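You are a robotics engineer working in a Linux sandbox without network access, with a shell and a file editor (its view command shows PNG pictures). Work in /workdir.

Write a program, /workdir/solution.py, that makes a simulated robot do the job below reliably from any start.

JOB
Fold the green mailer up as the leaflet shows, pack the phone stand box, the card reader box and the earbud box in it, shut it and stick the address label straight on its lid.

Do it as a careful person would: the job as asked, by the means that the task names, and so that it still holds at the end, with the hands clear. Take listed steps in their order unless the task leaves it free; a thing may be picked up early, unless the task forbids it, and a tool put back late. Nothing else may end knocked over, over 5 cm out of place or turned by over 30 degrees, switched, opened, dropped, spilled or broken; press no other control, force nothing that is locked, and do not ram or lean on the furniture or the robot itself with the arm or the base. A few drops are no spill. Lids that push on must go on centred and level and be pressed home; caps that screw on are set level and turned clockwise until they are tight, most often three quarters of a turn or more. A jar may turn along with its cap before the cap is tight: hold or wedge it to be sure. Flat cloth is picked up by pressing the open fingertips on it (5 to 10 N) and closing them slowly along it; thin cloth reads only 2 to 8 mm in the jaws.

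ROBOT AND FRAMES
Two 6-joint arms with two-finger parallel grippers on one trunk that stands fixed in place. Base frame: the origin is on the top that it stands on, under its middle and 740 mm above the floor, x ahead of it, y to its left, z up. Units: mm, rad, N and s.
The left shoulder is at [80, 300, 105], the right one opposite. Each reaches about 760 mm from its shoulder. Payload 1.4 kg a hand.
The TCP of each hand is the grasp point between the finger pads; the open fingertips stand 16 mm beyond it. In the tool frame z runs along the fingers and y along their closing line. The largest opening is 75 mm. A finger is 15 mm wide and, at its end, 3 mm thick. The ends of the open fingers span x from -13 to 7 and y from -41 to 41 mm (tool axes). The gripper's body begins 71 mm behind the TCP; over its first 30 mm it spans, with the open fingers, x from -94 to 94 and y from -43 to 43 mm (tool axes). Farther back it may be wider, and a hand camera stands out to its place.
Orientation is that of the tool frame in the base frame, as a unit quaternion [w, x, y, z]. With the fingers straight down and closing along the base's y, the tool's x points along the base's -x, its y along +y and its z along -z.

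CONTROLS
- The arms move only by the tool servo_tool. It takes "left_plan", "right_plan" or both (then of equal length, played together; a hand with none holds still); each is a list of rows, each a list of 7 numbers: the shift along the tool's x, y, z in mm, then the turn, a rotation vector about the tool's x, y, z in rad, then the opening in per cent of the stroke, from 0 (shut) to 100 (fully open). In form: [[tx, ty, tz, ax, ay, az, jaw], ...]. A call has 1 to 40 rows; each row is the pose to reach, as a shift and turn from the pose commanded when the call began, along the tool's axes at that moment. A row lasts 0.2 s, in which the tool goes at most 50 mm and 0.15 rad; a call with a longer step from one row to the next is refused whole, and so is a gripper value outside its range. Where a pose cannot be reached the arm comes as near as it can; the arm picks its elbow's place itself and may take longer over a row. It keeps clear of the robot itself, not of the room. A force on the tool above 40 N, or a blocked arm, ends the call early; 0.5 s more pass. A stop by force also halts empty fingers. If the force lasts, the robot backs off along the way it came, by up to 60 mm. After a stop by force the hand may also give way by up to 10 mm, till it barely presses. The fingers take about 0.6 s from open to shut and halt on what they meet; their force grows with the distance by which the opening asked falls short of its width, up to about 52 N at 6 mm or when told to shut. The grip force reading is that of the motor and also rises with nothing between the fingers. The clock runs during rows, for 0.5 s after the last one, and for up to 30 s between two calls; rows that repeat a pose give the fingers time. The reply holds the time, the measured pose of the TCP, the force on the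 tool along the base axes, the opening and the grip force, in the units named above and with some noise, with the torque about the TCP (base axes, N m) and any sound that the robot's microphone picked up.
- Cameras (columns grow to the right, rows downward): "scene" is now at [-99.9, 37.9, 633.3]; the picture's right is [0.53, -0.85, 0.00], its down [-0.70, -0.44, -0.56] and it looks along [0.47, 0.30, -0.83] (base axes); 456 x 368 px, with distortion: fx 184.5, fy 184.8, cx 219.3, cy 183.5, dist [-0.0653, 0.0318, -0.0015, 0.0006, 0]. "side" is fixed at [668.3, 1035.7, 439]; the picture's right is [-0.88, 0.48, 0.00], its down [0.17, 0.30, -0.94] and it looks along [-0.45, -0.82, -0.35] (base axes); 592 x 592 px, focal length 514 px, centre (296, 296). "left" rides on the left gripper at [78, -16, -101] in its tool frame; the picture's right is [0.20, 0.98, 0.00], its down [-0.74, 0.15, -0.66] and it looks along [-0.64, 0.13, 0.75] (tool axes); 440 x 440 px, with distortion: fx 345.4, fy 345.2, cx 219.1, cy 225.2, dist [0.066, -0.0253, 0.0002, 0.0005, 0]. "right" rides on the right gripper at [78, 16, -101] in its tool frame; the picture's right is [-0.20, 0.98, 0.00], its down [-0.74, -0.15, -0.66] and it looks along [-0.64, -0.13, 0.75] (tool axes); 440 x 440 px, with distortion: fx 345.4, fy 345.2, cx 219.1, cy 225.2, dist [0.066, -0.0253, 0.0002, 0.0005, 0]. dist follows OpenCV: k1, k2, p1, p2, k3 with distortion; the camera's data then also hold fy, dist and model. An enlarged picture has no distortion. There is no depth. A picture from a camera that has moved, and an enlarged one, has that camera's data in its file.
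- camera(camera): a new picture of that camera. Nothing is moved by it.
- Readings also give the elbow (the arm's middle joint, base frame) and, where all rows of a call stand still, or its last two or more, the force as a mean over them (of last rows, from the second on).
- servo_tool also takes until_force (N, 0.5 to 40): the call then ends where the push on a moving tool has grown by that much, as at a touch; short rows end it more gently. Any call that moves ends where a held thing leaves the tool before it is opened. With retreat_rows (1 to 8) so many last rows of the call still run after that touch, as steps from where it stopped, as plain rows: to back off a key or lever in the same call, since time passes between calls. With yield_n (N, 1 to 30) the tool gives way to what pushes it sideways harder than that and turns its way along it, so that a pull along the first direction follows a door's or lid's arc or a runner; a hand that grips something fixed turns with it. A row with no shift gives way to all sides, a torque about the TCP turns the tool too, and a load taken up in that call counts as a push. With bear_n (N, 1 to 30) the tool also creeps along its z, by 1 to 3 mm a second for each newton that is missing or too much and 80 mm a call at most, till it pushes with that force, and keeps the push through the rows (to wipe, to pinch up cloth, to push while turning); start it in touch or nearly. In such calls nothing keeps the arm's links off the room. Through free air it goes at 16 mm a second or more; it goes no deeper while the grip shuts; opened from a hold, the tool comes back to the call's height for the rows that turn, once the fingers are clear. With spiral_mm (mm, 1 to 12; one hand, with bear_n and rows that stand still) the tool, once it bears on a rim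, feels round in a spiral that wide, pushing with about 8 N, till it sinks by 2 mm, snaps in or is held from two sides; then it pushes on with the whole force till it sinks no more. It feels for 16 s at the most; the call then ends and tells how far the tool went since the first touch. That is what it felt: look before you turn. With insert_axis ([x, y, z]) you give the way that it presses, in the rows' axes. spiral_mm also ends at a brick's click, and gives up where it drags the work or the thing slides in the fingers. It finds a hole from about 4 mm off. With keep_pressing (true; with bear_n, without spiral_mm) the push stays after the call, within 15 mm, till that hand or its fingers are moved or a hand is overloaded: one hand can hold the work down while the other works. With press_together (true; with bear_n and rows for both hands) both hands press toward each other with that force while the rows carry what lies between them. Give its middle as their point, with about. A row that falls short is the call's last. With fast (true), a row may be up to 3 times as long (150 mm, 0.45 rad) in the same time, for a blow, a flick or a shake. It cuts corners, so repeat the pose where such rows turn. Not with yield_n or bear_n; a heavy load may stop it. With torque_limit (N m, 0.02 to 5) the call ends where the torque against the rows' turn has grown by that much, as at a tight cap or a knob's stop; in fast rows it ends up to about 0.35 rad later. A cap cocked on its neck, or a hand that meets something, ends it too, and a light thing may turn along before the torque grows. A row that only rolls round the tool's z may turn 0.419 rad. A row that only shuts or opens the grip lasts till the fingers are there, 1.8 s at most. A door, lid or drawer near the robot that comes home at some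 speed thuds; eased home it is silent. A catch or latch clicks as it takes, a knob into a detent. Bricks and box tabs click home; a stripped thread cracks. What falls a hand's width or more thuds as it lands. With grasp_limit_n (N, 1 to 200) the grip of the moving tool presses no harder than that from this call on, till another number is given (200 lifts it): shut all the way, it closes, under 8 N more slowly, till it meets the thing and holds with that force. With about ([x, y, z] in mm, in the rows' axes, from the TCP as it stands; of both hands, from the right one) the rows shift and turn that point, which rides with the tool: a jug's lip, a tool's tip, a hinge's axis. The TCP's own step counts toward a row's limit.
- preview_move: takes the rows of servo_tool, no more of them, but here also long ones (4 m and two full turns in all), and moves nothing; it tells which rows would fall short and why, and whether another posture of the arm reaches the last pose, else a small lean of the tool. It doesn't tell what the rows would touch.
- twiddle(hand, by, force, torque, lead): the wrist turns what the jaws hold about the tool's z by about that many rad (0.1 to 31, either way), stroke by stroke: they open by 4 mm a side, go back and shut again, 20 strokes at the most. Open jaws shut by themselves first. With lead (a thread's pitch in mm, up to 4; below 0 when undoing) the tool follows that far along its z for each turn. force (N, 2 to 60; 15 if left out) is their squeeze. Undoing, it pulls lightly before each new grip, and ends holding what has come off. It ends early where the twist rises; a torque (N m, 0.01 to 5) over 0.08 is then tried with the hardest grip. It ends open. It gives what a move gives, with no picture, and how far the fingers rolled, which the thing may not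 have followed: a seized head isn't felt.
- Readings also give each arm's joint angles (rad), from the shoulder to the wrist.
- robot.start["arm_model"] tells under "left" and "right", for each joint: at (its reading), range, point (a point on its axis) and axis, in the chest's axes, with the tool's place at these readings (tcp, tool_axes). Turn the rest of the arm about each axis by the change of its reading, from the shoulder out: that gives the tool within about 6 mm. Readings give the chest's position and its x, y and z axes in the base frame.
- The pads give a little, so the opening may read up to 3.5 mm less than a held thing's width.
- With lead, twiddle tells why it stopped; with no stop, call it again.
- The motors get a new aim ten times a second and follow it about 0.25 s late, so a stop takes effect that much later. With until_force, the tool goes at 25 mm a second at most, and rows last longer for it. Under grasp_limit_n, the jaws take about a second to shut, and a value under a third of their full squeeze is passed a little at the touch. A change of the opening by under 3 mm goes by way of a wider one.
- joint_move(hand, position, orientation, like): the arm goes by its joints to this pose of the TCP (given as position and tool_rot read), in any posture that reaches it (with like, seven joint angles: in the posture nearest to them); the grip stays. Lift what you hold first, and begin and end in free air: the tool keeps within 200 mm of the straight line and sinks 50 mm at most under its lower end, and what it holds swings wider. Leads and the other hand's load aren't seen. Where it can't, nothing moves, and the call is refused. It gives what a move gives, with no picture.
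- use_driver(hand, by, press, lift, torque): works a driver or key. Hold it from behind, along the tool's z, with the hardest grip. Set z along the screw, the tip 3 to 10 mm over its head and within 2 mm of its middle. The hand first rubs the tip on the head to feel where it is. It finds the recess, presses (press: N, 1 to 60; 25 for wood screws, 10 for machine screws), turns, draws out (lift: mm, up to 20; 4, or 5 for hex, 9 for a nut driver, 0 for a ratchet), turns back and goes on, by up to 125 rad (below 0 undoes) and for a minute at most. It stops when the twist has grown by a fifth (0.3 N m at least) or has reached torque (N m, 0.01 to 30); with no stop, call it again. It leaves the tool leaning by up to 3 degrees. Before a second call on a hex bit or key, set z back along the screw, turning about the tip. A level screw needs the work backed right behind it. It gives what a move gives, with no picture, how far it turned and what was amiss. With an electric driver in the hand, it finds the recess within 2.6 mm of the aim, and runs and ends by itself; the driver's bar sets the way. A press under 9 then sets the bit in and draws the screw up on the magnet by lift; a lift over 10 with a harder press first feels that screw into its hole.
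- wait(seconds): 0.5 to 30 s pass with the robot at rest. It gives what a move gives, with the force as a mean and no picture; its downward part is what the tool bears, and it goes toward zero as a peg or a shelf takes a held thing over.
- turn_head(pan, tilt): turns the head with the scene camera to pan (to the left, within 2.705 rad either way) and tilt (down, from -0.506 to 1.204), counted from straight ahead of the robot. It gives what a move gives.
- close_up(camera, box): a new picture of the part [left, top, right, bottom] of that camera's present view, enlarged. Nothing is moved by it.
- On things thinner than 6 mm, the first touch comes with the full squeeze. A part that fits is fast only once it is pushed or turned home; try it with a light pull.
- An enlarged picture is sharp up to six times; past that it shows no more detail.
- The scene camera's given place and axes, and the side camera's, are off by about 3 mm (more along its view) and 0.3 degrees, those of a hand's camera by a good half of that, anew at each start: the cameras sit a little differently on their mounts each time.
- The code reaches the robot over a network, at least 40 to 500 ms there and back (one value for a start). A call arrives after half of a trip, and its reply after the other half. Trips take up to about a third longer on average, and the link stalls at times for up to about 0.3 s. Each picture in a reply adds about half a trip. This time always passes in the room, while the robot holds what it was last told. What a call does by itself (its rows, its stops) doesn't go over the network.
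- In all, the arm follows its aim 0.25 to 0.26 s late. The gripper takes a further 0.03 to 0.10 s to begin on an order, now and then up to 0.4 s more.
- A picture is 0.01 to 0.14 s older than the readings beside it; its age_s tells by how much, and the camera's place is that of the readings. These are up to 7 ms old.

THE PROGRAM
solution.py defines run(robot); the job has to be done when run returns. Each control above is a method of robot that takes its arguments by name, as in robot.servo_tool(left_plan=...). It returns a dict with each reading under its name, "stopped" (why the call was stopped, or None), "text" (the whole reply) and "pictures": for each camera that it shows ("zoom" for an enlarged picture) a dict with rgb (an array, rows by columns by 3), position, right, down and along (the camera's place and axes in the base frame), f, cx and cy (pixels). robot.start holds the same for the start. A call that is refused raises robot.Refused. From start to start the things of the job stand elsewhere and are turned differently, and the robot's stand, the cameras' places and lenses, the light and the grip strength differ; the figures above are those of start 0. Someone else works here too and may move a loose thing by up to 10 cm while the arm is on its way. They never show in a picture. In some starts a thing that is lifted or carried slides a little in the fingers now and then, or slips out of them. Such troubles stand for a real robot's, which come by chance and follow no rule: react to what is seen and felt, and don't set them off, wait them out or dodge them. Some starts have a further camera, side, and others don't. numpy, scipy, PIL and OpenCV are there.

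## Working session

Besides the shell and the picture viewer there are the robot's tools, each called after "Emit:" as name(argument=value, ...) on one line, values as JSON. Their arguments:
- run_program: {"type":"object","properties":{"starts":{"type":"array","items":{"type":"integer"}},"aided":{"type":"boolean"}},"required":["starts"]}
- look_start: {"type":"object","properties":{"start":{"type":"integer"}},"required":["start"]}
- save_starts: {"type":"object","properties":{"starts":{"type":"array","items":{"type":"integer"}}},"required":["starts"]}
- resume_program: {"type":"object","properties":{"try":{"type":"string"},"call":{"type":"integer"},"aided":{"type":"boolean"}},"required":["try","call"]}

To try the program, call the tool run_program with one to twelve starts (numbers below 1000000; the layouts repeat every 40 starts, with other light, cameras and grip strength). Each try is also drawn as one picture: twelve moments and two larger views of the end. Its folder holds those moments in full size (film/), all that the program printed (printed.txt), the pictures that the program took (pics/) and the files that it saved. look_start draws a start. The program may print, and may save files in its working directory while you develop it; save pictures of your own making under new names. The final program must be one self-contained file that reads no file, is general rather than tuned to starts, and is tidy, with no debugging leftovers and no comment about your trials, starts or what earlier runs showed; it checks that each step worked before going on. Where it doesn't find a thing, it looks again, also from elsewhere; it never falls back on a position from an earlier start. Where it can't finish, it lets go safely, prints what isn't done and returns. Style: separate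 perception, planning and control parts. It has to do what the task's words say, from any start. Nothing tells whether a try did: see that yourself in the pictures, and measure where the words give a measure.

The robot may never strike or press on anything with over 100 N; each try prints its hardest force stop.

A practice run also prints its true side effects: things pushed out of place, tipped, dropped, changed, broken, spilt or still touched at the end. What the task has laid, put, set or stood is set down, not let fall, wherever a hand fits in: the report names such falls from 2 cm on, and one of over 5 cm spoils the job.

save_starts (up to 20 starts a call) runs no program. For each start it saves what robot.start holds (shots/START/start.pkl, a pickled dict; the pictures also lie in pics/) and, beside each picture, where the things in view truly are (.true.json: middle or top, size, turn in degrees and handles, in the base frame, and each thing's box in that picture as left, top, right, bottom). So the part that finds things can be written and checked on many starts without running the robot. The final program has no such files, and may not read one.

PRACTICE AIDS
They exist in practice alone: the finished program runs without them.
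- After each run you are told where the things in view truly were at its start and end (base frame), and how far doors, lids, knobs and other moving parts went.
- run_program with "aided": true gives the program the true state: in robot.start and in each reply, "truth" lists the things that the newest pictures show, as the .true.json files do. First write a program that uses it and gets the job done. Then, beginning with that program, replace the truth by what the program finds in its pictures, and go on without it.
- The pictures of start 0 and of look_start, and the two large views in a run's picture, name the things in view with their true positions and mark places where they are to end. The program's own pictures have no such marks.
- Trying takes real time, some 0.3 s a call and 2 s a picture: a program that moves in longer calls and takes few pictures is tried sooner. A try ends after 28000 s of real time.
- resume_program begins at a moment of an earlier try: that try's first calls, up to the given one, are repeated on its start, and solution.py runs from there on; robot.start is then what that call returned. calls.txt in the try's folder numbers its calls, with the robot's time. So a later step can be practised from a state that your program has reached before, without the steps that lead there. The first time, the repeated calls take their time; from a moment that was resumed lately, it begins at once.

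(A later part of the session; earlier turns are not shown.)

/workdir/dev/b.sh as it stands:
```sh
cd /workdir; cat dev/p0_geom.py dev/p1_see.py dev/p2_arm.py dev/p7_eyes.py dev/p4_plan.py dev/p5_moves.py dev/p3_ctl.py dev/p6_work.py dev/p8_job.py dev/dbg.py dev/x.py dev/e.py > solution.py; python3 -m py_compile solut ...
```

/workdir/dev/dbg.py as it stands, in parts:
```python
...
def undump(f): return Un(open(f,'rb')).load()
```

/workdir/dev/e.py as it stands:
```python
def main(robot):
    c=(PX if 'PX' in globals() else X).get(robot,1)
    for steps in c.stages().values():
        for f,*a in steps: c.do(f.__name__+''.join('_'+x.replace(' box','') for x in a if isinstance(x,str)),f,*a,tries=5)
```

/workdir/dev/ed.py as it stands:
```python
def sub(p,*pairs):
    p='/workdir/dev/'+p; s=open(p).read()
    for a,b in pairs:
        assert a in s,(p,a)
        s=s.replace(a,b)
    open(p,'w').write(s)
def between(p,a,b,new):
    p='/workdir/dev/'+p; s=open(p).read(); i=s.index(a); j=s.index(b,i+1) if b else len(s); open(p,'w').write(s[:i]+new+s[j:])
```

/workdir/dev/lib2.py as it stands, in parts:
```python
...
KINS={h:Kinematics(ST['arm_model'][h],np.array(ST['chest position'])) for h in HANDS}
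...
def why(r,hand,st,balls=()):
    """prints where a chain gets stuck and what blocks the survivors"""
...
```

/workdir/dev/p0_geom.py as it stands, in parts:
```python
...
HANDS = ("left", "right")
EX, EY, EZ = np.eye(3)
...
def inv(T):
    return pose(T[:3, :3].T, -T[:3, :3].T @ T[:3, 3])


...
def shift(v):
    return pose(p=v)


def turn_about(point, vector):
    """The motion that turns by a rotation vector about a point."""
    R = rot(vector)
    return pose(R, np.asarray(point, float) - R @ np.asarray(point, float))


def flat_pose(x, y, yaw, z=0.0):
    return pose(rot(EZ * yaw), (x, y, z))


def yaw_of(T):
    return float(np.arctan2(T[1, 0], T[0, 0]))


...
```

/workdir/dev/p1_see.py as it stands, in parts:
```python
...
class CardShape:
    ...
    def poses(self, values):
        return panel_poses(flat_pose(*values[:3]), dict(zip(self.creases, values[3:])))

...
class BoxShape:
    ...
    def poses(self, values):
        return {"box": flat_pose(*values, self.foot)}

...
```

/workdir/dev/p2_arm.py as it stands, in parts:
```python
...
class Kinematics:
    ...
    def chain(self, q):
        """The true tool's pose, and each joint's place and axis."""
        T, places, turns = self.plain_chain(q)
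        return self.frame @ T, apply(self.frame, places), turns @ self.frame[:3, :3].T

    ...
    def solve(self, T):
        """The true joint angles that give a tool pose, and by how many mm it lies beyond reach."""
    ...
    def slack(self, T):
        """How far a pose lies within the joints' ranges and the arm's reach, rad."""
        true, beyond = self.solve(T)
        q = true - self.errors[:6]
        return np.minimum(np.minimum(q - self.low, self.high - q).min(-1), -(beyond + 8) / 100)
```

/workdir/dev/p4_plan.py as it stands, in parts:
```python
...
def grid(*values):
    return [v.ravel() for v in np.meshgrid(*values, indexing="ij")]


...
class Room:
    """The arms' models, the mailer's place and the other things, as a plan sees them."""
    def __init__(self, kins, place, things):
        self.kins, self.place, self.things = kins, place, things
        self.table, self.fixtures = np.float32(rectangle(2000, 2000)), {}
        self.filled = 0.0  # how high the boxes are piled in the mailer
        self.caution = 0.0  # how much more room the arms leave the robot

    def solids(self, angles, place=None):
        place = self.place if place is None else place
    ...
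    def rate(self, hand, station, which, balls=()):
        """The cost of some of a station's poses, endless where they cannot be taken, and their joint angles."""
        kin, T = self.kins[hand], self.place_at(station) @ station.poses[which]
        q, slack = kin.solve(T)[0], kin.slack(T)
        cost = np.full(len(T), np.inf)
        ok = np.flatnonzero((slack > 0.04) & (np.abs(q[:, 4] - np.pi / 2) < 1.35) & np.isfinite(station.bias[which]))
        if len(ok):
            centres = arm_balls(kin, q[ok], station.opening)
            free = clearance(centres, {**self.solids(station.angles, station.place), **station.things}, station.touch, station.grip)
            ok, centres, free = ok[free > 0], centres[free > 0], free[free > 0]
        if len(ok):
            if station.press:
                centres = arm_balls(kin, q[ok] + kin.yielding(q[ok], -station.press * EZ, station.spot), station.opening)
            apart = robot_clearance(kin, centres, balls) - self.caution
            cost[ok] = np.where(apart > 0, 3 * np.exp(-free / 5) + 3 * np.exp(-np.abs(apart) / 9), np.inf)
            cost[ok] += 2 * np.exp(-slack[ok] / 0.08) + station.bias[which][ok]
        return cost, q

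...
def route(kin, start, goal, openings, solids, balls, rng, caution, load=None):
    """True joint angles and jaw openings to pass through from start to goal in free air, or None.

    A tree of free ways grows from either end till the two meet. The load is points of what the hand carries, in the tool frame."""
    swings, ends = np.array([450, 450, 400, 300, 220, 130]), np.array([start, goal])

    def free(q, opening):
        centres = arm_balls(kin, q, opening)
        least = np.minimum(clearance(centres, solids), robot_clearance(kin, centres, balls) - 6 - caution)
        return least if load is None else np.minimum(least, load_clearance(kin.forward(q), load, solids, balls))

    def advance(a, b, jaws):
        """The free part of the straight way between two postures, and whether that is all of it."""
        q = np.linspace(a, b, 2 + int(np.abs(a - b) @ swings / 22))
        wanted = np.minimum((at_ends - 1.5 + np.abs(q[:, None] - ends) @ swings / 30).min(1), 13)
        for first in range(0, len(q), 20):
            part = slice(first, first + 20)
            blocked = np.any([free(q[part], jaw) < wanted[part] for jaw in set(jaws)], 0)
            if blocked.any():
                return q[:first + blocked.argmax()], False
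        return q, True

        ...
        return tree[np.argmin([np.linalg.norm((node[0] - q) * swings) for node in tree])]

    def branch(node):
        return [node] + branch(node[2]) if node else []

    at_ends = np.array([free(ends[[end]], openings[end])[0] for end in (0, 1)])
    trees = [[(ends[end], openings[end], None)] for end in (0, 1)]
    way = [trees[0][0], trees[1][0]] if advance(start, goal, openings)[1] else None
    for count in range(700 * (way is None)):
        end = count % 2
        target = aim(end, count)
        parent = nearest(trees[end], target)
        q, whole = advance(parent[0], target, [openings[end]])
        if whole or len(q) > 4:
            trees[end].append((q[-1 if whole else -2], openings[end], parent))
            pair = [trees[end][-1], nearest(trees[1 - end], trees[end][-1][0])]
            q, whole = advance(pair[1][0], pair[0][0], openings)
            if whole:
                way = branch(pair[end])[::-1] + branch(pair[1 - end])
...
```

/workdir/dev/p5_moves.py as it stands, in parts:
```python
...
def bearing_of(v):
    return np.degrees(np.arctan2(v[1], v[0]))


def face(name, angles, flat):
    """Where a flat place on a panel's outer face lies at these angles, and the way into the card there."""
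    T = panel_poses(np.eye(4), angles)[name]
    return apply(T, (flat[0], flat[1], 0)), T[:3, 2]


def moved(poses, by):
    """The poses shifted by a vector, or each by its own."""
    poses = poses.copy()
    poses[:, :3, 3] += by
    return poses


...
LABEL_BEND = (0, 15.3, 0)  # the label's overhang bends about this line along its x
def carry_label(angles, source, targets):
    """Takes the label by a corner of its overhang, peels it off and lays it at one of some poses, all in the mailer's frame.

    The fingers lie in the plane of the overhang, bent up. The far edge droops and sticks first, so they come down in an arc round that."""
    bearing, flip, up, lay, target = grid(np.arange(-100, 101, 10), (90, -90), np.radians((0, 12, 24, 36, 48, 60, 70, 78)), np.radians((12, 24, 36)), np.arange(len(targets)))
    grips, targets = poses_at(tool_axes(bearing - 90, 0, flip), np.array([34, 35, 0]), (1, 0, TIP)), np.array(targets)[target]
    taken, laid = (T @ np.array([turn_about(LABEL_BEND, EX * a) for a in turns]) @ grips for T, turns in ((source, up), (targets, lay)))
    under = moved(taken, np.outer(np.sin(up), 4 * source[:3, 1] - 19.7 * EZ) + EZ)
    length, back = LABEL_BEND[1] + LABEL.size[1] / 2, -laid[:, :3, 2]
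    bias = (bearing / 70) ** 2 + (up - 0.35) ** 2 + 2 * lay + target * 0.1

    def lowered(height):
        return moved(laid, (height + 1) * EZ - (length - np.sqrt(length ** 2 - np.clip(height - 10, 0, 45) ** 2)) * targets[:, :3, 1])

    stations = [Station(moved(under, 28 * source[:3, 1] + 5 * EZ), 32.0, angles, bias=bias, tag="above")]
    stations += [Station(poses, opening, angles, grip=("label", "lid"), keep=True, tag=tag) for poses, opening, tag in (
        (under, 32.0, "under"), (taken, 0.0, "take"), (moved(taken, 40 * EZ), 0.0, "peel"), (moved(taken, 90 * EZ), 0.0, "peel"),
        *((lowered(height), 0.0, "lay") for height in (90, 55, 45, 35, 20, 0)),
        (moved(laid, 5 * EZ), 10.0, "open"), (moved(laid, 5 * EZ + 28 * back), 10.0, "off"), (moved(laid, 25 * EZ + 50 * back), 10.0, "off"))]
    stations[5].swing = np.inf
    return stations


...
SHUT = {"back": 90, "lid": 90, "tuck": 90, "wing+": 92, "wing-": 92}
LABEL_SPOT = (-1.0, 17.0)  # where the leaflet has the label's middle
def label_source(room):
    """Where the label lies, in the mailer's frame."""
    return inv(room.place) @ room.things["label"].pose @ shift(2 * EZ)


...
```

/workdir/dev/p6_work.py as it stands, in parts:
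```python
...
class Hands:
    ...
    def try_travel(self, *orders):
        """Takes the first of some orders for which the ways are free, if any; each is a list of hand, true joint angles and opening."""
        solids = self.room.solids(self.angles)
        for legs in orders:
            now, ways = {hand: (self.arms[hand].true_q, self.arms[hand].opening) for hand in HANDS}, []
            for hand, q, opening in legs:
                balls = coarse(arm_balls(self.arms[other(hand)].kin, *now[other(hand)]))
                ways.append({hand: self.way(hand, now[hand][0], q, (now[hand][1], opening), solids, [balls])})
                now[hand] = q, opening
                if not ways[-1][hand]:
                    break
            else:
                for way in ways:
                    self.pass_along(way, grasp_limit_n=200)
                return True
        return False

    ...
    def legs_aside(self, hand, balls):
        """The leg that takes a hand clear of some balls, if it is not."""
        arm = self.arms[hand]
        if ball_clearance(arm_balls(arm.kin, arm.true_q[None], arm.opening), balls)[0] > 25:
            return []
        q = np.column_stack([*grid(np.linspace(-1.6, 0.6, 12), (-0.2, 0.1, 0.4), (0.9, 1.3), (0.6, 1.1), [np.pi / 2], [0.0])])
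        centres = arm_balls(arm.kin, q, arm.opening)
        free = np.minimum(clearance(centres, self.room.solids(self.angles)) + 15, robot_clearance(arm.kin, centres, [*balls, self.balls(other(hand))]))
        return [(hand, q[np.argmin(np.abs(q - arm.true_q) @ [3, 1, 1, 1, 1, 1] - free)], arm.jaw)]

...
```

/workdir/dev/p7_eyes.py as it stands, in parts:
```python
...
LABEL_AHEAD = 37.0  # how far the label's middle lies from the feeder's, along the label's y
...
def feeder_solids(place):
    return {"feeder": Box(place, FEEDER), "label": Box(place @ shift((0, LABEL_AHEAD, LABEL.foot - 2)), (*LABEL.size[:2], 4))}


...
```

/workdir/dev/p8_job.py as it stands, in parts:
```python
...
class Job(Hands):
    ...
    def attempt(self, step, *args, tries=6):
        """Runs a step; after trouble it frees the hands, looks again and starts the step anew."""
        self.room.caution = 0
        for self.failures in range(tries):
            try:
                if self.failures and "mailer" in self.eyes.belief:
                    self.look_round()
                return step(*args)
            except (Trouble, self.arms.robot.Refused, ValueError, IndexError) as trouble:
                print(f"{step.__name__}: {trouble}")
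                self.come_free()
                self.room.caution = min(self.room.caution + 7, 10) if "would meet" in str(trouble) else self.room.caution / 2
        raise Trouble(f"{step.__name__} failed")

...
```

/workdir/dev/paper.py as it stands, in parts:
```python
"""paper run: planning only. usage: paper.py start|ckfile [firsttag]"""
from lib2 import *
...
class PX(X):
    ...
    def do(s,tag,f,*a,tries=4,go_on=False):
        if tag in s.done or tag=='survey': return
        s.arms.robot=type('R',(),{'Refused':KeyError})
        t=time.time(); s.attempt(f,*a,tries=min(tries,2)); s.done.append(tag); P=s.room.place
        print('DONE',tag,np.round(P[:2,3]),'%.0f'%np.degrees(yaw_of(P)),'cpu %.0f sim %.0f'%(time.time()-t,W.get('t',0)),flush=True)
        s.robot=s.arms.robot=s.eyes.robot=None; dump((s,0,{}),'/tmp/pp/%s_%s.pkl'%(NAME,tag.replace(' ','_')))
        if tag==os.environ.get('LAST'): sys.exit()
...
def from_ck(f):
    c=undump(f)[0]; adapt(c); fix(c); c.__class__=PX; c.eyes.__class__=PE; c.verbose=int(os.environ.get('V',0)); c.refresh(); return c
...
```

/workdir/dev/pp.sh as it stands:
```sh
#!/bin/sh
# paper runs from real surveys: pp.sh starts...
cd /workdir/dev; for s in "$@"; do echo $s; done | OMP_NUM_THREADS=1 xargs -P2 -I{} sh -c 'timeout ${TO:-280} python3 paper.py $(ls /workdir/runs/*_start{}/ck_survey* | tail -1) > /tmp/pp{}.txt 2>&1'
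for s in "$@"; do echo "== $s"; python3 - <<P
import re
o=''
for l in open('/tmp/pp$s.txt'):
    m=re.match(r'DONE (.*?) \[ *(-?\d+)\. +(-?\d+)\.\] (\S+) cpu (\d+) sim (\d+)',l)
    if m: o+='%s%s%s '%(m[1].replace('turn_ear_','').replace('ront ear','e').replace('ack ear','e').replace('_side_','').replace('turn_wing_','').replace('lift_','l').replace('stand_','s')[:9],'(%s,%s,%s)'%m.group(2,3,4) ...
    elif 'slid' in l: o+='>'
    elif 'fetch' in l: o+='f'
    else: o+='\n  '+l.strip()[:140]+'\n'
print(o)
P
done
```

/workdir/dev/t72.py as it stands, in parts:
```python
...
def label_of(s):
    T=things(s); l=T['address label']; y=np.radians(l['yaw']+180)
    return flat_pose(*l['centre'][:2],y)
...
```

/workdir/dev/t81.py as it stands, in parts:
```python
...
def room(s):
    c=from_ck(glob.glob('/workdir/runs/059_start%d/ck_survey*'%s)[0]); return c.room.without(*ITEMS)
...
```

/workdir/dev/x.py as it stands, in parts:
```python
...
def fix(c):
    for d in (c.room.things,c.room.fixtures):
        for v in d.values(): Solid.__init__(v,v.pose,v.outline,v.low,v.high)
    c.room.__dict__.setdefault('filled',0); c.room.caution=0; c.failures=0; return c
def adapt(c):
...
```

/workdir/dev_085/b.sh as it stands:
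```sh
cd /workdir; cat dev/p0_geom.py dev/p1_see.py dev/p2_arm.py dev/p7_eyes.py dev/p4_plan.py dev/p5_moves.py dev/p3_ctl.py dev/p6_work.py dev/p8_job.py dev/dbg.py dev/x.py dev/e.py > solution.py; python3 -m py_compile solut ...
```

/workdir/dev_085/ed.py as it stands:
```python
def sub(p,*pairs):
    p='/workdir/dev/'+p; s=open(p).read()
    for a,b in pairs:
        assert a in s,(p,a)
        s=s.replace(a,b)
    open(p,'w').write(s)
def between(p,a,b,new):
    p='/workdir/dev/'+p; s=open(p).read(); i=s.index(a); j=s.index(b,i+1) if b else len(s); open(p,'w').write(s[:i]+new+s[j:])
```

```bash
cd /workdir/dev; cat > t84.py <<'E'
from paper import *
c=from_ck('/tmp/pp/start23_crease_tuck.pkl'); r=c.room; A={**c.angles,**SHUT}
print(np.round(c.eyes.belief['label']*[1,1,57.3]))
targets = [flat_pose(*LABEL_SPOT, yaw, face("lid", A, (-190, 0))[0][2]) for yaw in (-np.pi / 2, np.pi / 2)]
for h in HANDS: why(r,h,carry_label(A,label_source(r),targets))
for s in range(40):
    L=label_of(s); print(s,np.round(np.array(L)*[1,1,57.3]).astype(int) if np.ndim(L)==1 else (np.round(L[:2,3]),round(np.degrees(yaw_of(L)))),end='; ')
E
time python3 t84.py; cat t72.py | head -40; cat p3_ctl.py
```

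```text
[265. 518. -74.]
  stuck left 4 / 14 peel n 48 reach 0 []
  stuck right 0 / 14 above n 2016 reach 0 []
0 (array([181., 617.]), -104); 1 (array([ 56., 488.]), -112); 2 (array([ 13., 563.]), -116); 3 (array([187., 533.]), -91); 4 (array([275., 111.]), -90); 5 (array([180., -21.]), 54); 6 (array([233., 142.]), -88); 7 (array([109., 530.]), -87); 8 (array([156., 555.]), -108); 9 (array([ 48., 491.]), -97); 10 (array([128., 480.]), -112); 11 (array([151.,  89.]), 15); 12 (array([212., 585.]), -114); 13 (array([141.,  28.]), 78); 14 (array([183., 612.]), -86); 15 (array([308., 531.]), -124); 16 (array([145., -31.]), 6); 17 (array([109., 602.]), -66); 18 (array([263., 490.]), -129); 19 (array([259., 563.]), -127); 20 (array([105., 597.]), -128); 21 (array([137., 562.]), -117); 22 (array([156., 536.]), -123); 23 (array([266., 519.]), -74); 24 (array([193., 537.]), -88); 25 (array([118., 618.]), -60); 26 (array([ 204., -135.]), 90); 27 (array([140., 504.]), -91); 28 (array([205., 549.]), -90); 29 (array([308., 577.]), -82); 30 (array([ 61., 491.]), -87); 31 (array([ 60., 512.]), -82); 32 (array([ 90., 629.]), -55); 33 (array([147.,  31.]), 40); 34 (array([ 284., -154.]), 108); 35 (array([158., 526.]), -86); 36 (array([192., 110.]), -74); 37 (array([141.,  -1.]), 72); 38 (array([174.,  32.]), -124); 39 (array([ 235., -136.]), 61); from lib2 import *
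def label_of(s):
    T=things(s); l=T['address label']; y=np.radians(l['yaw']+180)
    return flat_pose(*l['centre'][:2],y)
if __name__=='__main__':
  for s in range(40):
    T=things(s)
    if 'address label' not in T: print(s,'none'); continue
    L=label_of(s); r=Room(KINS,np.eye(4),{'feeder':Box(L@shift(-LABEL_AHEAD*EY),FEEDER),'label':Box(L@shift(73*EZ),(100,92,4))})
    r.solids=lambda a,p=None,r=r:r.things
    o=[]
    for h in HANDS:
        st=carry_label({},L@shift(75*EZ),[np.eye(4)])[:5]; c=r.chain(h,st)
        if np.isfinite(c):
            P=inv(L)@st[2].pose; o.append('%s %.1f b%.0f d%.0f'%(h[0],c,bearing_of(P[:3,2])+90,np.degrees(np.arcsin(-P[2,2]))))
    print(s,np.round(L[:2,3]).astype(int),'faces %.0f'%bearing_of(L[:3,1]),o)


# ----------------------------------------------------------------------------
# Control, part 1: moving the arms
# ----------------------------------------------------------------------------

LAG = np.array([0.7, 3.0, 1.5, 10, 9.5, 8]) * 1e-3  # by how much friction keeps each turning joint behind its aim
NO_FORCE = np.zeros(3)


class Trouble(Exception):
    """A step did not work."""


def read_pose(reply, hand):
    w, x, y, z = reply[hand + "_tool_rot"]
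    return pose(Rotation.from_quat([x, y, z, w]).as_matrix(), reply[hand + "_position"])


class Goal:
    """A true tool pose, a jaw opening, and the force that a spot of the tool is to exert there. None keeps what was."""

    def __init__(self, pose=None, opening=None, force=NO_FORCE, spot=(0, 0, TIP)):
        self.pose, self.opening, self.force, self.spot = pose, opening, force, spot


class Arm:
    """What is known of one arm: its readings, and the aim that it was last given."""

    def __init__(self, hand, start):
        self.hand = hand
        self.kin = Kinematics(start["arm_model"][hand], np.array(start["chest position"]))
        self.heading = np.zeros(6)
        self.q = self.kin.rest.copy()
        self.read(start)
        self.aim_here()
        self.jaw = min(self.opening, FULL)
        self.mount = inv(self.read_pose) @ View(start["pictures"][hand]).pose

    def read(self, reply):
        q = np.array(reply[self.hand + "_joint angles"])[JOINTS]
        self.heading = np.clip(self.heading + (q - self.q) / 0.004, -1, 1)
        self.q, self.read_pose = q, read_pose(reply, self.hand)
        self.opening = reply[self.hand + "_gripper_width"]
        self.grip = reply[self.hand + "_finger_force"]
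        self.force = np.array(reply[self.hand + "_force"])

    def aim_here(self):
        self.q_aim, self.sent = self.q.copy(), self.read_pose
        self.trim, self.drive, self.give = np.zeros((3, 6))

    def regain(self):
        """In free air: where the tool rests far from its aim, the robot's own aim is not the one on record."""
        meant = self.kin.as_read(self.q_aim)
        if np.dot(gap(meant, self.read_pose), (1, 100)) > 22:
            print("   REGAIN", self.hand, np.round(gap(meant, self.read_pose), 3))
            self.sent = self.read_pose @ inv(meant) @ self.sent
            return True
        return False

    @property
    def true_q(self):
        return self.q + self.kin.departure(self.q, self.heading)

    @property
    def pose(self):
        """Where the tool truly is."""
        return self.kin.forward(self.true_q)

    @property
    def aim(self):
        return self.kin.true_pose(self.q_aim)

    @property
    def tip(self):
        return apply(self.pose, (0, 0, TIP))

    def camera(self, q, heading, errors):
        """Where the hand's camera is at some readings, if the arm errs so."""
        tool = self.kin.frame_for(errors) @ self.kin.as_read(q + self.kin.departure(q, heading, errors))
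        return tool @ self.mount @ pose(rot(errors[27:30]), errors[24:27])

    def softness(self, spot):
        """The matrix that turns a force at a spot of the tool into the mm that it gives."""
        levers = self.kin.levers(self.q, spot)
        return levers.T @ (levers / STIFFNESS[:, None]) / 1000


class Arms:
    """Moves both arms along paths of true tool poses."""

    def __init__(self, robot):
        self.robot = robot
        self.arm = {hand: Arm(hand, robot.start) for hand in HANDS}
        self.reply, self.clicks = robot.start, 0

    def __getitem__(self, hand):
        return self.arm[hand]

    def take(self, reply):
        self.reply = reply
        self.clicks += "click" in reply.get("text", "")
        if "left_position" in reply:
            for arm in self.arm.values():
                arm.read(reply)
        return reply

    def wait(self, seconds):
        self.take(self.robot.wait(seconds=seconds))

    def move(self, paths, step=30.0, turn=0.12, hold=0, **options):
        """Runs paths {hand: [Goal, ...]} side by side in straight pieces. Returns None, or why the move ended early."""
        stops = {}
        for hand, path in paths.items():
            arm = self.arm[hand]
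            stops[hand] = [(arm.aim, arm.give, arm.jaw)]
            for goal in path:
                T, _, jaw = stops[hand][-1]
                T = T if goal.pose is None else goal.pose
                give = arm.kin.yielding(arm.kin.inverse(T), goal.force, goal.spot)
                stops[hand].append((T, give, jaw if goal.opening is None else goal.opening))
        rows = {hand: [] for hand in paths}
        for i in range(1, max(len(s) for s in stops.values())):
            ends = {hand: (s[min(i, len(s)) - 1], s[min(i, len(s) - 1)]) for hand, s in stops.items()}
            gaps = [gap(a[0], b[0]) for a, b in ends.values()]
            count = max(1, *(int(np.ceil(max(d / step, a / turn) - 1e-3)) for d, a in gaps))
            for hand, (a, b) in ends.items():
                for t in np.arange(1, count + 1) / count:
                    q = self.arm[hand].kin.inverse(blend(a[0], b[0], t))
                    rows[hand].append((q, a[1] + (b[1] - a[1]) * t, a[2] + (b[2] - a[2]) * t))
        return self.play({hand: r + r[-1:] * hold for hand, r in rows.items()}, **options)

    def play(self, rows, holding=False, **options):
        """Runs rows {hand: [(joint readings, the joints' give, opening), ...]} of equal length.

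        Where a thing leaves the fingers, they go on unless they are to keep holding it."""
        for _ in range(1000):
            rows = self.within_limits(rows)
            why = self.send({hand: each[:40] for hand, each in rows.items()}, **options)
            done = 40
            if why:
                if "left the tool" not in why or (holding and min(self.arm[hand].opening for hand in rows) < 0.8):
                    return why
                done = int(re.search(r"row (\d+)", why)[1])
                for hand, each in rows.items():
                    self.arm[hand].jaw = each[min(done, len(each)) - 1][2]
                done = max(min(done, len(each) - 1), 1)
            rows = {hand: each[done:] for hand, each in rows.items()}
            if not any(rows.values()):
                break
        return None

    def send(self, rows, **options):
        plans, last = {}, {}
        for hand, each in rows.items():
            arm, plans[hand + "_plan"] = self.arm[hand], []
            for q, give, jaw in each:
                arm.drive = np.clip(arm.drive + (q - arm.q_aim) / 0.003, -1, 1)
                arm.trim = arm.trim * np.exp(-np.abs(q - arm.q_aim).max())
                arm.q_aim, arm.give, arm.jaw = q, give, jaw
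                last[hand] = arm.kin.as_read(np.clip(q + give + arm.trim + LAG * arm.drive, arm.kin.low + 0.025, arm.kin.high - 0.025))
                D = inv(arm.sent) @ last[hand]
                plans[hand + "_plan"].append([*map(float, D[:3, 3]), *map(float, rotvec(D[:3, :3])), float(np.clip(100 * jaw / FULL, 0, 100))])
        try:
            reply = self.take(self.robot.servo_tool(**plans, **options))
        except self.robot.Refused as refusal:
            for arm in self.arm.values():
                sent = arm.sent
                arm.aim_here()
                arm.sent = sent
            return str(refusal)
        short = [line for line in reply["text"].splitlines() if "out of reach" in line or "short by" in line]
        for hand, arm in self.arm.items():
            arm.sent = last.get(hand, arm.sent)
            if reply["stopped"] or any(line.startswith(hand) for line in short):
                arm.aim_here()
        return reply["stopped"] or (short[0] if short else None)

    def within_limits(self, rows):
        """The same rows, with more put in wherever a step would be too long."""
        def fill(a, b):
            share = 0
            for hand in rows:
                ends = np.array([a[hand][0] + a[hand][1], b[hand][0] + b[hand][1]])
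                distance, angle = gap(*self.arm[hand].kin.forward(ends))
                share = max(share, distance / 38, angle / 0.105, np.abs(ends[0] - ends[1]).max() / 0.2)
            if share <= 1:
                return [b]
            count = int(np.ceil(share))
            parts = [{h: tuple(u + (v - u) * i / count for u, v in zip(a[h], b[h])) for h in rows} for i in range(count + 1)]
            return [row for pair in zip(parts, parts[1:]) for row in fill(*pair)]

        done = [{hand: (self.arm[hand].q_aim, self.arm[hand].give, self.arm[hand].jaw) for hand in rows}]
        for row in zip(*rows.values()):
            done += fill(done[-1], dict(zip(rows, row)))
        return {hand: [row[hand] for row in done[1:]] for hand in rows}

    def settle(self, hands, tries=3, tolerance=0.8):
        """Trims the aims in free air until the tools stand where they are wanted."""
        for _ in range(tries):
            off = [self.arm[h] for h in hands if np.linalg.norm(self.arm[h].tip - apply(self.arm[h].aim, (0, 0, TIP))) > tolerance]
            if not off:
                break
            for arm in off:
                arm.trim = np.clip(arm.trim + 0.7 * (arm.q_aim - arm.q), -0.03, 0.03)
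            self.play({arm.hand: [(arm.q_aim, arm.give, arm.jaw)] * 2 for arm in off})
real	0m0.483s
user	0m0.399s
sys	0m0.040s
```

```bash
cd /workdir/dev; cat > t84.py <<'E'
from lib2 import *
from t72 import label_of
for s in range(40):
    L=label_of(s); r=Room(KINS,np.eye(4),feeder_solids(L@shift(-LABEL_AHEAD*EY)))
    r.solids=lambda a,p=None,r=r:r.things
    o=[]
    for sh in ((0,0,0),(0,0,-20),(40,0,0),(-40,0,0),(0,40,0),(0,-40,0)):
        best=np.inf
        for h in HANDS:
            st=carry_label({},L@shift(75*EZ),[np.eye(4)])[:5]; st[4].poses=moved(st[4].poses,L[:3,:3]@sh); c=r.chain(h,st)
            if c<best: best=c; P=inv(L)@st[2].pose
        o.append('%.1f b%.0f d%.0f'%(best,bearing_of(P[:3,2])+90,np.degrees(np.arcsin(-P[2,2]))) if np.isfinite(best) else '-')
    if o[0]=='-' or float(o[0][:3])>1.3: print(s,np.round(L[:2,3]).astype(int),'faces %.0f'%bearing_of(L[:3,1]),o)
E
time python3 t84.py; cat > t85.py <<'E'
from lib2 import *
for f in sorted(glob.glob('/tmp/pp/noway*.pkl')):
    hand,kin,start,goal,openings,solids,balls,load=undump(f); print(f,hand,np.round(np.degrees(start)),np.round(np.degrees(goal)))
E
python3 t85.py
```

```text
23 [266 519] faces 16 ['-', '-', '-', '-', '-', '-']
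31 [ 60 512] faces 8 ['1.4 b-60 d67', '1.0 b-47 d62', '-', '1.0 b-47 d62', '-', '1.0 b-47 d62']
/tmp/pp/noway1.pkl right [ 12. -11.  75.  34.  90.  -0.] [ 99.   2. 168. -49. 156. -61.]
/tmp/pp/noway2.pkl right [ 12. -11.  75.  34.  90.  -0.] [ 99.   2. 168. -49. 156. -61.]
/tmp/pp/noway3.pkl right [ 12. -11.  75.  34.  90.  -0.] [ 99.   2. 168. -49. 156. -61.]
/tmp/pp/noway4.pkl right [ 12. -11.  75.  34.  90.  -0.] [ 99.   2. 168. -49. 156. -61.]
real	0m16.323s
user	0m16.156s
sys	0m0.164s
```

```bash
cd /workdir/dev; cat > t84.py <<'E'
from lib2 import *
from t72 import label_of
L=label_of(23); r=Room(KINS,np.eye(4),feeder_solids(L@shift(-LABEL_AHEAD*EY)))
r.solids=lambda a,p=None,r=r:r.things
st=carry_label({},L@shift(75*EZ),[np.eye(4)])[:5]
bearing, flip, up, lay, target = grid(np.arange(-100, 101, 10), (90, -90), (0, 12, 24, 36, 48, 60, 70, 78), (12, 24, 36), [0])
kin=KINS['left']
for k,s in enumerate(st):
    c,q=r.rate('left',s,slice(None)); ok=np.flatnonzero(np.isfinite(c)&(lay==12)); print(k,[(bearing[i],flip[i],up[i]) for i in ok].__repr__().replace('np.int64','').replace('(','').replace(')','')[:900])
i=np.flatnonzero((bearing==100)&(lay==12)&(up==12))
for j in i:
  for s in st: print(np.round(np.degrees(kin.solve(s.poses[j])[0])),kin.slack(s.poses[[j]]))
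print(np.degrees(kin.low),np.degrees(kin.high))
E
python3 t84.py
```

```text
0 [-70, 90, 70, -70, -90, 78, -60, 90, 70, -60, -90, 70, -60, -90, 78, -50, 90, 70, -50, 90, 78, -50, -90, 70, -50, -90, 78, -40, 90, 70, -40, 90, 78, -40, -90, 70, -40, -90, 78, -30, 90, 70, -30, 90, 78, -30, -90, 78, -20, 90, 78, -20, -90, 78, -10, 90, 78, -10, -90, 78, 0, 90, 78]
1 [-70, -90, 70, -60, -90, 70, -50, 90, 60, -50, 90, 70, -50, -90, 70, -40, 90, 70, -40, 90, 78, -40, -90, 70, -40, -90, 78, -30, 90, 70, -30, 90, 78, -30, -90, 70, -30, -90, 78, -20, 90, 70, -20, 90, 78, -20, -90, 70, -20, -90, 78, -10, 90, 70, -10, 90, 78, -10, -90, 78, 0, 90, 78, 0, -90, 78, 10, 90, 78]
2 [-70, 90, 70, -70, 90, 78, -70, -90, 78, -60, 90, 70, -60, 90, 78, -60, -90, 70, -60, -90, 78, -50, 90, 70, -50, 90, 78, -50, -90, 70, -50, -90, 78, -40, 90, 70, -40, 90, 78, -40, -90, 70, -40, -90, 78, -30, 90, 70, -30, 90, 78, -30, -90, 78, -20, 90, 70, -20, 90, 78, -20, -90, 78, -10, 90, 78, -10, -90, 78, 0, 90, 78]
3 [-70, 90, 78, -60, 90, 78, -50, 90, 78, -50, -90, 78, -40, 90, 78, -40, -90, 78, -30, 90, 78]
4 []
[ -59.   83.   34.  157.   33. -105.] [-1.2]
[ -61.   75.   51.  147.   35. -105.] [-1.03]
[ -61.   75.   52.  147.   35. -105.] [-1.03]
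[ -61.   70.   52.  151.   35. -105.] [-1.11]
[ -61.   65.   50.  159.   35. -105.] [-1.23]
[-66.  65.  77. 131.  40.  76.] [-0.75]
[-69.  62.  84. 126.  43.  76.] [-0.67]
[-69.  62.  85. 127.  43.  76.] [-0.68]
[-69.  56.  85. 132.  43.  76.] [-0.76]
[-69.  49.  85. 139.  43.  76.] [-0.89]
[-148.  -88.    2.  -88.    2. -118.] [173. 118. 175.  88. 178. 118.]
```

```bash
cd /workdir/dev; cat > e1.py <<'E'
from ed import *
sub('p5_moves.py',('''    taken, laid = (T @ np.array([turn_about(LABEL_BEND, EX * a) for a in turns]) @ grips for T, turns in ((source, up), (targets, lay)))
''','''    taken, peeling, peeled, laid = (T @ np.array([turn_about(LABEL_BEND, EX * a) for a in np.unique(turns)])[np.unique(turns, return_inverse=True)[1]] @ grips
                                    for T, turns in ((source, up), (source, 1.08 * up), (source, 1.18 * up), (targets, lay)))
'''),('(moved(taken, 40 * EZ), 0.0, "peel"), (moved(taken, 90 * EZ), 0.0, "peel")','(moved(peeling, 40 * EZ), 0.0, "peel"), (moved(peeled, 90 * EZ), 0.0, "peel")'))
E
python3 e1.py; cat > t84.py <<'E'
from lib2 import *
from t72 import label_of
bearing, flip, up, lay, target = grid(np.arange(-100, 101, 10), (90, -90), (0, 12, 24, 36, 48, 60, 70, 78), (12, 24, 36), [0])
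for s in range(40):
    L=label_of(s); r=Room(KINS,np.eye(4),feeder_solids(L@shift(-LABEL_AHEAD*EY)))
    r.solids=lambda a,p=None,r=r:r.things
    o=[]
    for h in HANDS:
        st=carry_label({},L@shift(75*EZ),[np.eye(4)])[:5]; c=r.chain(h,st)
        if np.isfinite(c): i=np.abs(st[2].poses-st[2].pose).sum((1,2)).argmin(); o.append('%s %.1f b%d u%d'%(h[0],c,bearing[i],up[i]))
    print(s,*o,end=' | ')
E
python3 t84.py; grep -n "label" -A3 /workdir/runs/085*/log.txt | head -0; grep PLAN /workdir/runs/085*/log.txt | tail -2
```

```text
0 l 0.3 b-40 u36 | 1 r 0.4 b-40 u12 | 2 l 0.7 b0 u60 | 3 l 0.6 b-60 u48 | 4 l 0.7 b60 u48 r 0.4 b-50 u36 | 5 l 0.3 b-20 u36 r 0.7 b30 u60 | 6 l 0.8 b50 u60 r 0.4 b-50 u36 | 7 l 0.7 b-30 u60 | 8 l 0.4 b-30 u48 | 9 r 0.7 b-90 u24 | 10 r 0.4 b-40 u0 | 11 l 0.4 b-10 u48 r 1.1 b70 u60 | 12 l 0.3 b-40 u24 | 13 l 1.1 b-20 u70 r 0.9 b30 u70 | 14 l 0.5 b-50 u48 | 15 l 0.4 b-40 u36 | 16 l 0.2 b0 u36 r 1.2 b20 u78 | 17 l 0.6 b-60 u48 | 18 l 0.4 b-40 u36 r 0.7 b-50 u0 | 19 l 0.3 b-30 u36 | 20 l 0.3 b0 u36 | 21 l 0.5 b-20 u36 | 22 l 0.7 b-10 u60 | 23 l 1.2 b-20 u78 | 24 l 0.7 b-60 u48 | 25 l 0.7 b-70 u48 | 26 l 0.3 b-20 u48 r 0.7 b0 u60 | 27 l 0.8 b-40 u60 | 28 l 0.6 b-60 u48 | 29 l 0.9 b-70 u60 | 30 r 1.1 b-100 u24 | 31 l 1.0 b-20 u70 | 32 l 0.7 b-70 u48 | 33 l 0.3 b-10 u48 r 1.3 b20 u78 | 34 l 0.2 b-20 u24 r 0.3 b10 u48 | 35 l 0.7 b-50 u60 | 36 l 0.4 b50 u36 r 0.5 b-60 u36 | 37 l 0.9 b-30 u60 r 0.8 b20 u70 | 38 l 0.9 b60 u60 r 0.2 b-20 u24 | 39 l 0.2 b0 u36 r 0.4 b20 u48 | PLAN left 0.2 b74 d57 -> b96 d58 
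PLAN left 0.7 b-86 d37 -> b124 d22 hold [-2. 50.]b-131 d64
```

```bash
cd /workdir/dev; cat > e1.py <<'E'
from ed import *
sub('p4_plan.py',('''    def advance(a, b, jaws):
        """The free part''','''    def advance(a, b, jaws):
        """The free part'''),
('.min(1), 13)\n','.min(1), margin)\n'),
('''    swings, ends = np.array([450, 450, 400, 300, 220, 130]), np.array([start, goal])''','''    swings, ends, margin = np.array([450, 450, 400, 300, 220, 130]), np.array([start, goal]), 13'''),
('''        end = count % 2
''','''        end, margin = count % 2, 13 if count < 400 else 6
'''),('range(700 * (way','range(900 * (way'),
('''        self.caution = 0.0  # how much more room the arms leave the robot
''','''        self.caution = 0.0  # how much more room the arms leave the robot
        self.barred = []  # hands and joint angles to which no way was found
'''),
('''        ok = np.flatnonzero((slack > 0.04) &''','''        for barred in (each for whose, each in self.barred if whose == hand):
            slack[np.abs(q - barred).max(1) < 0.3] = 0
        ok = np.flatnonzero((slack > 0.04) &'''))
sub('p6_work.py',('''                if not ways[-1][hand]:
''','''                if not ways[-1][hand]:
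                    self.room.barred.append((hand, q))
'''),
('''        return [(hand, q[np.argmin(np.abs(q - arm.true_q) @ [3, 1, 1, 1, 1, 1] - free)], arm.jaw)]''','''        return [(hand, q[np.argmin(np.abs(q - arm.true_q) @ [3, 1, 1, 1, 1, 1] - free)], arm.jaw)]'''),
('self.room.solids(self.angles)) + 15, robot','self.room.solids(self.angles)) * 3 - 35, robot'))
sub('p8_job.py',('''        self.room.caution = 0
''','''        self.room.caution, self.room.barred = 0, []
'''))
sub('x.py',('c.room.caution=0;','c.room.caution=0; c.room.barred=[];'))
sub('paper.py',('min(tries,2)','min(tries,3)'))
E
python3 e1.py; time TO=200 sh pp.sh 5 39 6 23
```

```text
== 5
lfront(287,472,114) settle_in ff>linner-(252,397,176) linner+ sfront fff>f>lback(429,351,-15)[24s] f>sback(468,275,-38) >fe-(267,352,-173) >be-(239,368,-20) fffffffff>>fe+(357,52,35) ffff>be+(462,253,126) f>raise-(378,394,-156) raise+ >lock-(364,219,-176) >lock+(293,254,-128) >wing+(328,371,170) >>wing-(357,37,-165) pack_phon >pack_card(329,98,173) pack_earb crease_tu >>shut_lid(345,80,-30) stick_lab sclear 
== 39
lfront(143,84,171) settle_in f>>linner-(224,193,28) f>linner+(286,259,-18) sfront >lback(350,131,5)[19s] sback[19s] >fe-(316,168,-20) 
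  turn_ear: no way to do it was found

  turn_ear: no way to do it was found

  turn_ear: no way to do it was found

  FAIL turn_ear failed

== 6
lfront(269,-226,6) settle_in linner- linner+ sfront >lback(372,-113,1) sback >fe-(335,0,0) be- fe+ >be+(325,-203,-22) raise- raise+ >lock-(350,-151,-154) lock+ >wing+(290,-90,-180) wing- f>pack_phon(290,-50,100) pack_card pack_earb >crease_tu(345,-80,30) shut_lid stick_lab sclear 
== 23
lfront(258,95,-4) ffff>settle_in(355,20,-20) linner- linner+ sfront lback sback fe- be- >fe+(320,20,-20) be+ raise- raise+ >lock-(300,-30,-160) lock+ >wing+(290,-90,-180) wing- >pack_phon(280,0,140) >pack_card(280,0,-140) pack_earb >crease_tu(290,-90,-150) >>shut_lid(290,-110,0) stick_lab sclear 
real	1m54.422s
user	3m41.841s
sys	0m1.641s
```

```bash
cd /workdir; df -h . | tail -1; du -sh runs; sh dev/b.sh; rm -rf dev_086; mkdir dev_086; cp dev/p?_*.py dev/x.py dev/e.py dev_086
```

```text
/dev/vda        252G  9.7G   72G  12% /
4.9G	runs
```

Emit:
run_program(starts=[40,41,42,49,63,67,70,71,44,78,53,66], aided=true)

```text
start 40: the program ran to its end; ended at 682 s after 351 calls; force stops 0; side effects: none; picture: runs/086_start40/film.png
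truly, at the start (base frame, mm): green mailer middle [305.0, 333.0, 2.0], turned 73.0 degrees; phone stand box middle [251.0, -45.0, 9.0], turned 80.0 degrees; green mailer inside top [301.0, 335.0, 3.0], turned 73.0 degrees; card reader box middle [118.0, 27.0, 9.0], turned 21.0 degrees; earbud box middle [341.0, -77.0, 10.0], turned 153.0 degrees; address label middle [181.0, 617.0, 75.0], turned 76.0 degrees; green mailer front wall middle [394.0, 306.0, 2.0], turned to 0.0 degrees (shut 90.0, open 0.0); green mailer left front ear middle [356.0, 184.0, 2.0], turned to -0.0 degrees (shut 90.0, open 0.0); green mailer right front ear middle [431.0, 428.0, 2.0], turned to -0.0 degrees (shut 90.0, open 0.0); green mailer left outer wall middle [265.0, 203.0, 2.0], turned to 0.0 degrees (shut 90.0, open 0.0); green mailer right outer wall middle [345.0, 463.0, 2.0], turned to 0.0 degrees (shut 90.0, open 0.0); green mailer left wall top middle [254.0, 169.0, 2.0], turned to 0.0 degrees (shut 90.0, open 0.0); green mailer back wall middle [215.0, 361.0, 2.0], turned to -0.0 degrees (shut 90.0, open 0.0); green mailer right wall top middle [355.0, 498.0, 2.0], turned to 0.0 degrees (shut 90.0, open 0.0); green mailer left inner wall middle [244.0, 135.0, 2.0], turned to 0.0 degrees (shut 90.0, open 0.0); green mailer left back ear middle [179.0, 239.0, 2.0], turned to 0.0 degrees (shut 90.0, open 0.0)
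truly, at the end (base frame, mm): green mailer middle [350.0, 26.0, 2.0], turned 71.0 degrees; phone stand box middle [353.0, -325.0, 9.0], turned -1.0 degrees; green mailer inside top [347.0, 27.0, 3.0], turned 71.0 degrees; card reader box middle [227.0, -324.0, 9.0], turned 45.0 degrees; earbud box middle [325.0, 622.0, 10.0], turned -135.0 degrees; address label middle [181.0, 617.0, 75.0], turned 76.0 degrees; green mailer left inner wall middle [284.0, -166.0, 17.0], turned to 28.7 degrees (shut 90.0, open 0.0); green mailer left front ear middle [352.0, -85.0, 35.0], turned to 80.0 degrees (shut 90.0, open 0.0); green mailer left wall top middle [294.0, -137.0, 2.0], turned to 0.1 degrees (shut 90.0, open 0.0); green mailer left outer wall middle [306.0, -103.0, 2.0], turned to 0.2 degrees (shut 90.0, open 0.0); green mailer front wall middle [412.0, 5.0, 34.0], turned to 83.8 degrees (shut 90.0, open 0.0); green mailer left back ear middle [228.0, -67.0, 22.0], turned to 0.7 degrees (shut 90.0, open 0.0); green mailer tuck flap middle [139.0, 99.0, 140.0], turned to 0.3 degrees (shut 90.0, open 0.0); green mailer left lid wing middle [164.0, -33.0, 83.0], turned to 0.9 degrees (shut 90.0, open 0.0); green mailer right lid wing middle [240.0, 187.0, 83.0], turned to 0.1 degrees (shut 90.0, open 0.0); green mailer lid middle [202.0, 77.0, 83.0], turned to -0.1 degrees (shut 90.0, open 0.0)
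truly, parts that move: green mailer front wall turns from 90 (shut) to 0 (open) degrees: 0 at the start, 0 to 152.9 on the way, 83.8 at the end; green mailer left front ear turns from 90 (shut) to 0 (open) degrees: -0 at the start, -47.1 to 134.9 on the way, 80 at the end; green mailer right front ear turns from 90 (shut) to 0 (open) degrees: -0 at the start, -47.1 to 0.4 on the way, -25.1 at the end; green mailer left outer wall turns from 90 (shut) to 0 (open) degrees: 0 at the start, -0.3 to 0.7 on the way, 0.2 at the end; green mailer right outer wall turns from 90 (shut) to 0 (open) degrees: 0 at the start, -0.1 to 0.6 on the way, 0.6 at the end; green mailer left wall top turns from 90 (shut) to 0 (open) degrees: 0 at the start, -4.2 to 1 on the way, 0.1 at the end; green mailer back wall turns from 90 (shut) to 0 (open) degrees: -0 at the start, -0.1 to 86.5 on the way, 40.5 at the end; green mailer right wall top turns from 90 (shut) to 0 (open) degrees: 0 at the start, -0.7 to 0.8 on the way, -0.7 at the end
Trouble('turn_ear failed')

start 41: the program ran to its end; ended at 1874 s after 1028 calls; force stops 0; side effects: none; picture: runs/086_start41/film.png
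truly, at the start (base frame, mm): green mailer middle [309.0, 278.0, 2.0], turned 90.0 degrees; phone stand box middle [315.0, -124.0, 9.0], turned -80.0 degrees; green mailer inside top [305.0, 278.0, 3.0], turned 90.0 degrees; card reader box middle [234.0, -48.0, 9.0], turned -116.0 degrees; earbud box middle [400.0, -55.0, 10.0], turned 57.0 degrees; address label middle [56.0, 488.0, 75.0], turned 68.0 degrees; green mailer front wall middle [403.0, 279.0, 2.0], turned to 0.0 degrees (shut 90.0, open 0.0); green mailer right front ear middle [401.0, 406.0, 2.0], turned to -0.0 degrees (shut 90.0, open 0.0); green mailer left front ear middle [402.0, 151.0, 2.0], turned to -0.0 degrees (shut 90.0, open 0.0); green mailer right outer wall middle [308.0, 414.0, 2.0], turned to 0.0 degrees (shut 90.0, open 0.0); green mailer left outer wall middle [310.0, 142.0, 2.0], turned to 0.0 degrees (shut 90.0, open 0.0); green mailer right wall top middle [308.0, 450.0, 2.0], turned to 0.0 degrees (shut 90.0, open 0.0); green mailer back wall middle [215.0, 277.0, 2.0], turned to -0.0 degrees (shut 90.0, open 0.0); green mailer left wall top middle [310.0, 106.0, 2.0], turned to 0.0 degrees (shut 90.0, open 0.0); green mailer right inner wall middle [308.0, 485.0, 2.0], turned to 0.0 degrees (shut 90.0, open 0.0); green mailer right back ear middle [216.0, 405.0, 2.0], turned to 0.0 degrees (shut 90.0, open 0.0)
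truly, at the end (base frame, mm): green mailer middle [324.0, 62.0, 2.0], turned -75.0 degrees; phone stand box middle [405.0, -339.0, 9.0], turned 30.0 degrees; green mailer inside top [327.0, 63.0, 3.0], turned -75.0 degrees; card reader box middle [73.0, 670.0, 9.0], turned 180.0 degrees; earbud box middle [409.0, -280.0, 10.0], turned 120.0 degrees; address label middle [56.0, 488.0, 75.0], turned 68.0 degrees; green mailer right inner wall middle [363.0, -90.0, 88.0], turned to 3.4 degrees (shut 90.0, open 0.0); green mailer right lid wing middle [396.0, -13.0, 129.0], turned to 91.8 degrees (shut 90.0, open 0.0); green mailer right wall top middle [361.0, -79.0, 55.0], turned to 17.2 degrees (shut 90.0, open 0.0); green mailer tuck flap middle [405.0, 84.0, 214.0], turned to 0.8 degrees (shut 90.0, open 0.0); green mailer right outer wall middle [355.0, -58.0, 27.0], turned to 50.6 degrees (shut 90.0, open 0.0); green mailer right back ear middle [385.0, -27.0, 35.0], turned to 85.0 degrees (shut 90.0, open 0.0); green mailer right front ear middle [316.0, -44.0, 33.0], turned to 86.7 degrees (shut 90.0, open 0.0); green mailer lid middle [396.0, 81.0, 126.0], turned to -1.7 degrees (shut 90.0, open 0.0); green mailer back wall middle [386.0, 79.0, 34.0], turned to 84.9 degrees (shut 90.0, open 0.0); green mailer front wall middle [264.0, 47.0, 34.0], turned to 89.7 degrees (shut 90.0, open 0.0)
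truly, parts that move: green mailer front wall turns from 90 (shut) to 0 (open) degrees: 0 at the start, 0 to 152.7 on the way, 89.7 at the end; green mailer right front ear turns from 90 (shut) to 0 (open) degrees: -0 at the start, -46.4 to 133.6 on the way, 86.7 at the end; green mailer left front ear turns from 90 (shut) to 0 (open) degrees: -0 at the start, -46.4 to 137.9 on the way, 89.5 at the end; green mailer right outer wall turns from 90 (shut) to 0 (open) degrees: 0 at the start, -0.1 to 90.6 on the way, 50.6 at the end; green mailer left outer wall turns from 90 (shut) to 0 (open) degrees: 0 at the start, -0.3 to 90.5 on the way, 89.6 at the end; green mailer right wall top turns from 90 (shut) to 0 (open) degrees: 0 at the start, -7.4 to 38.5 on the way, 17.2 at the end; green mailer back wall turns from 90 (shut) to 0 (open) degrees: -0 at the start, -0.1 to 148.1 on the way, 84.9 at the end; green mailer left wall top turns from 90 (shut) to 0 (open) degrees: 0 at the start, -2.3 to 95 on the way, 92.2 at the end
Trouble('lock_side failed')

start 42: the program ran to its end; ended at 686 s after 334 calls; force stops 0; side effects: none; picture: runs/086_start42/film.png
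truly, at the start (base frame, mm): green mailer middle [241.0, 241.0, 2.0], turned 75.0 degrees; phone stand box middle [167.0, -166.0, 9.0], turned -65.0 degrees; green mailer inside top [237.0, 242.0, 3.0], turned 75.0 degrees; card reader box middle [320.0, -130.0, 9.0], turned -102.0 degrees; earbud box middle [287.0, -17.0, 10.0], turned -89.0 degrees; address label middle [13.0, 563.0, 75.0], turned 64.0 degrees; green mailer right front ear middle [363.0, 341.0, 2.0], turned to -0.0 degrees (shut 90.0, open 0.0); green mailer front wall middle [332.0, 217.0, 2.0], turned to 0.0 degrees (shut 90.0, open 0.0); green mailer right outer wall middle [276.0, 372.0, 2.0], turned to 0.0 degrees (shut 90.0, open 0.0); green mailer right wall top middle [285.0, 407.0, 2.0], turned to 0.0 degrees (shut 90.0, open 0.0); green mailer right inner wall middle [294.0, 441.0, 2.0], turned to 0.0 degrees (shut 90.0, open 0.0); green mailer left front ear middle [298.0, 94.0, 2.0], turned to -0.0 degrees (shut 90.0, open 0.0); green mailer right back ear middle [184.0, 388.0, 2.0], turned to 0.0 degrees (shut 90.0, open 0.0); green mailer back wall middle [150.0, 265.0, 2.0], turned to -0.0 degrees (shut 90.0, open 0.0); green mailer left outer wall middle [206.0, 109.0, 2.0], turned to 0.0 degrees (shut 90.0, open 0.0); green mailer left wall top middle [197.0, 75.0, 2.0], turned to 0.0 degrees (shut 90.0, open 0.0)
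truly, at the end (base frame, mm): green mailer middle [325.0, 86.0, 42.0], turned 99.0 degrees; phone stand box middle [173.0, 571.0, 9.0], turned -1.0 degrees; green mailer inside top [321.0, 86.0, 41.0], turned 99.0 degrees; card reader box middle [348.0, -375.0, 9.0], turned 179.0 degrees; earbud box middle [297.0, 575.0, 10.0], turned -90.0 degrees; address label middle [13.0, 563.0, 75.0], turned 64.0 degrees; green mailer front wall middle [350.0, 90.0, 107.0], turned to 89.6 degrees (shut 90.0, open 0.0); green mailer right front ear middle [339.0, 216.0, 113.0], turned to -20.1 degrees (shut 90.0, open 0.0); green mailer left front ear middle [379.0, -32.0, 114.0], turned to -25.9 degrees (shut 90.0, open 0.0); green mailer right outer wall middle [305.0, 221.0, 42.0], turned to 0.1 degrees (shut 90.0, open 0.0); green mailer left outer wall middle [346.0, -48.0, 42.0], turned to 0.1 degrees (shut 90.0, open 0.0); green mailer back wall middle [247.0, 74.0, 2.0], turned to 41.2 degrees (shut 90.0, open 0.0); green mailer right wall top middle [299.0, 256.0, 42.0], turned to -0.5 degrees (shut 90.0, open 0.0); green mailer left wall top middle [351.0, -84.0, 42.0], turned to -0.5 degrees (shut 90.0, open 0.0); green mailer right inner wall middle [286.0, 287.0, 52.0], turned to 23.9 degrees (shut 90.0, open 0.0); green mailer left inner wall middle [348.0, -117.0, 52.0], turned to 23.3 degrees (shut 90.0, open 0.0)
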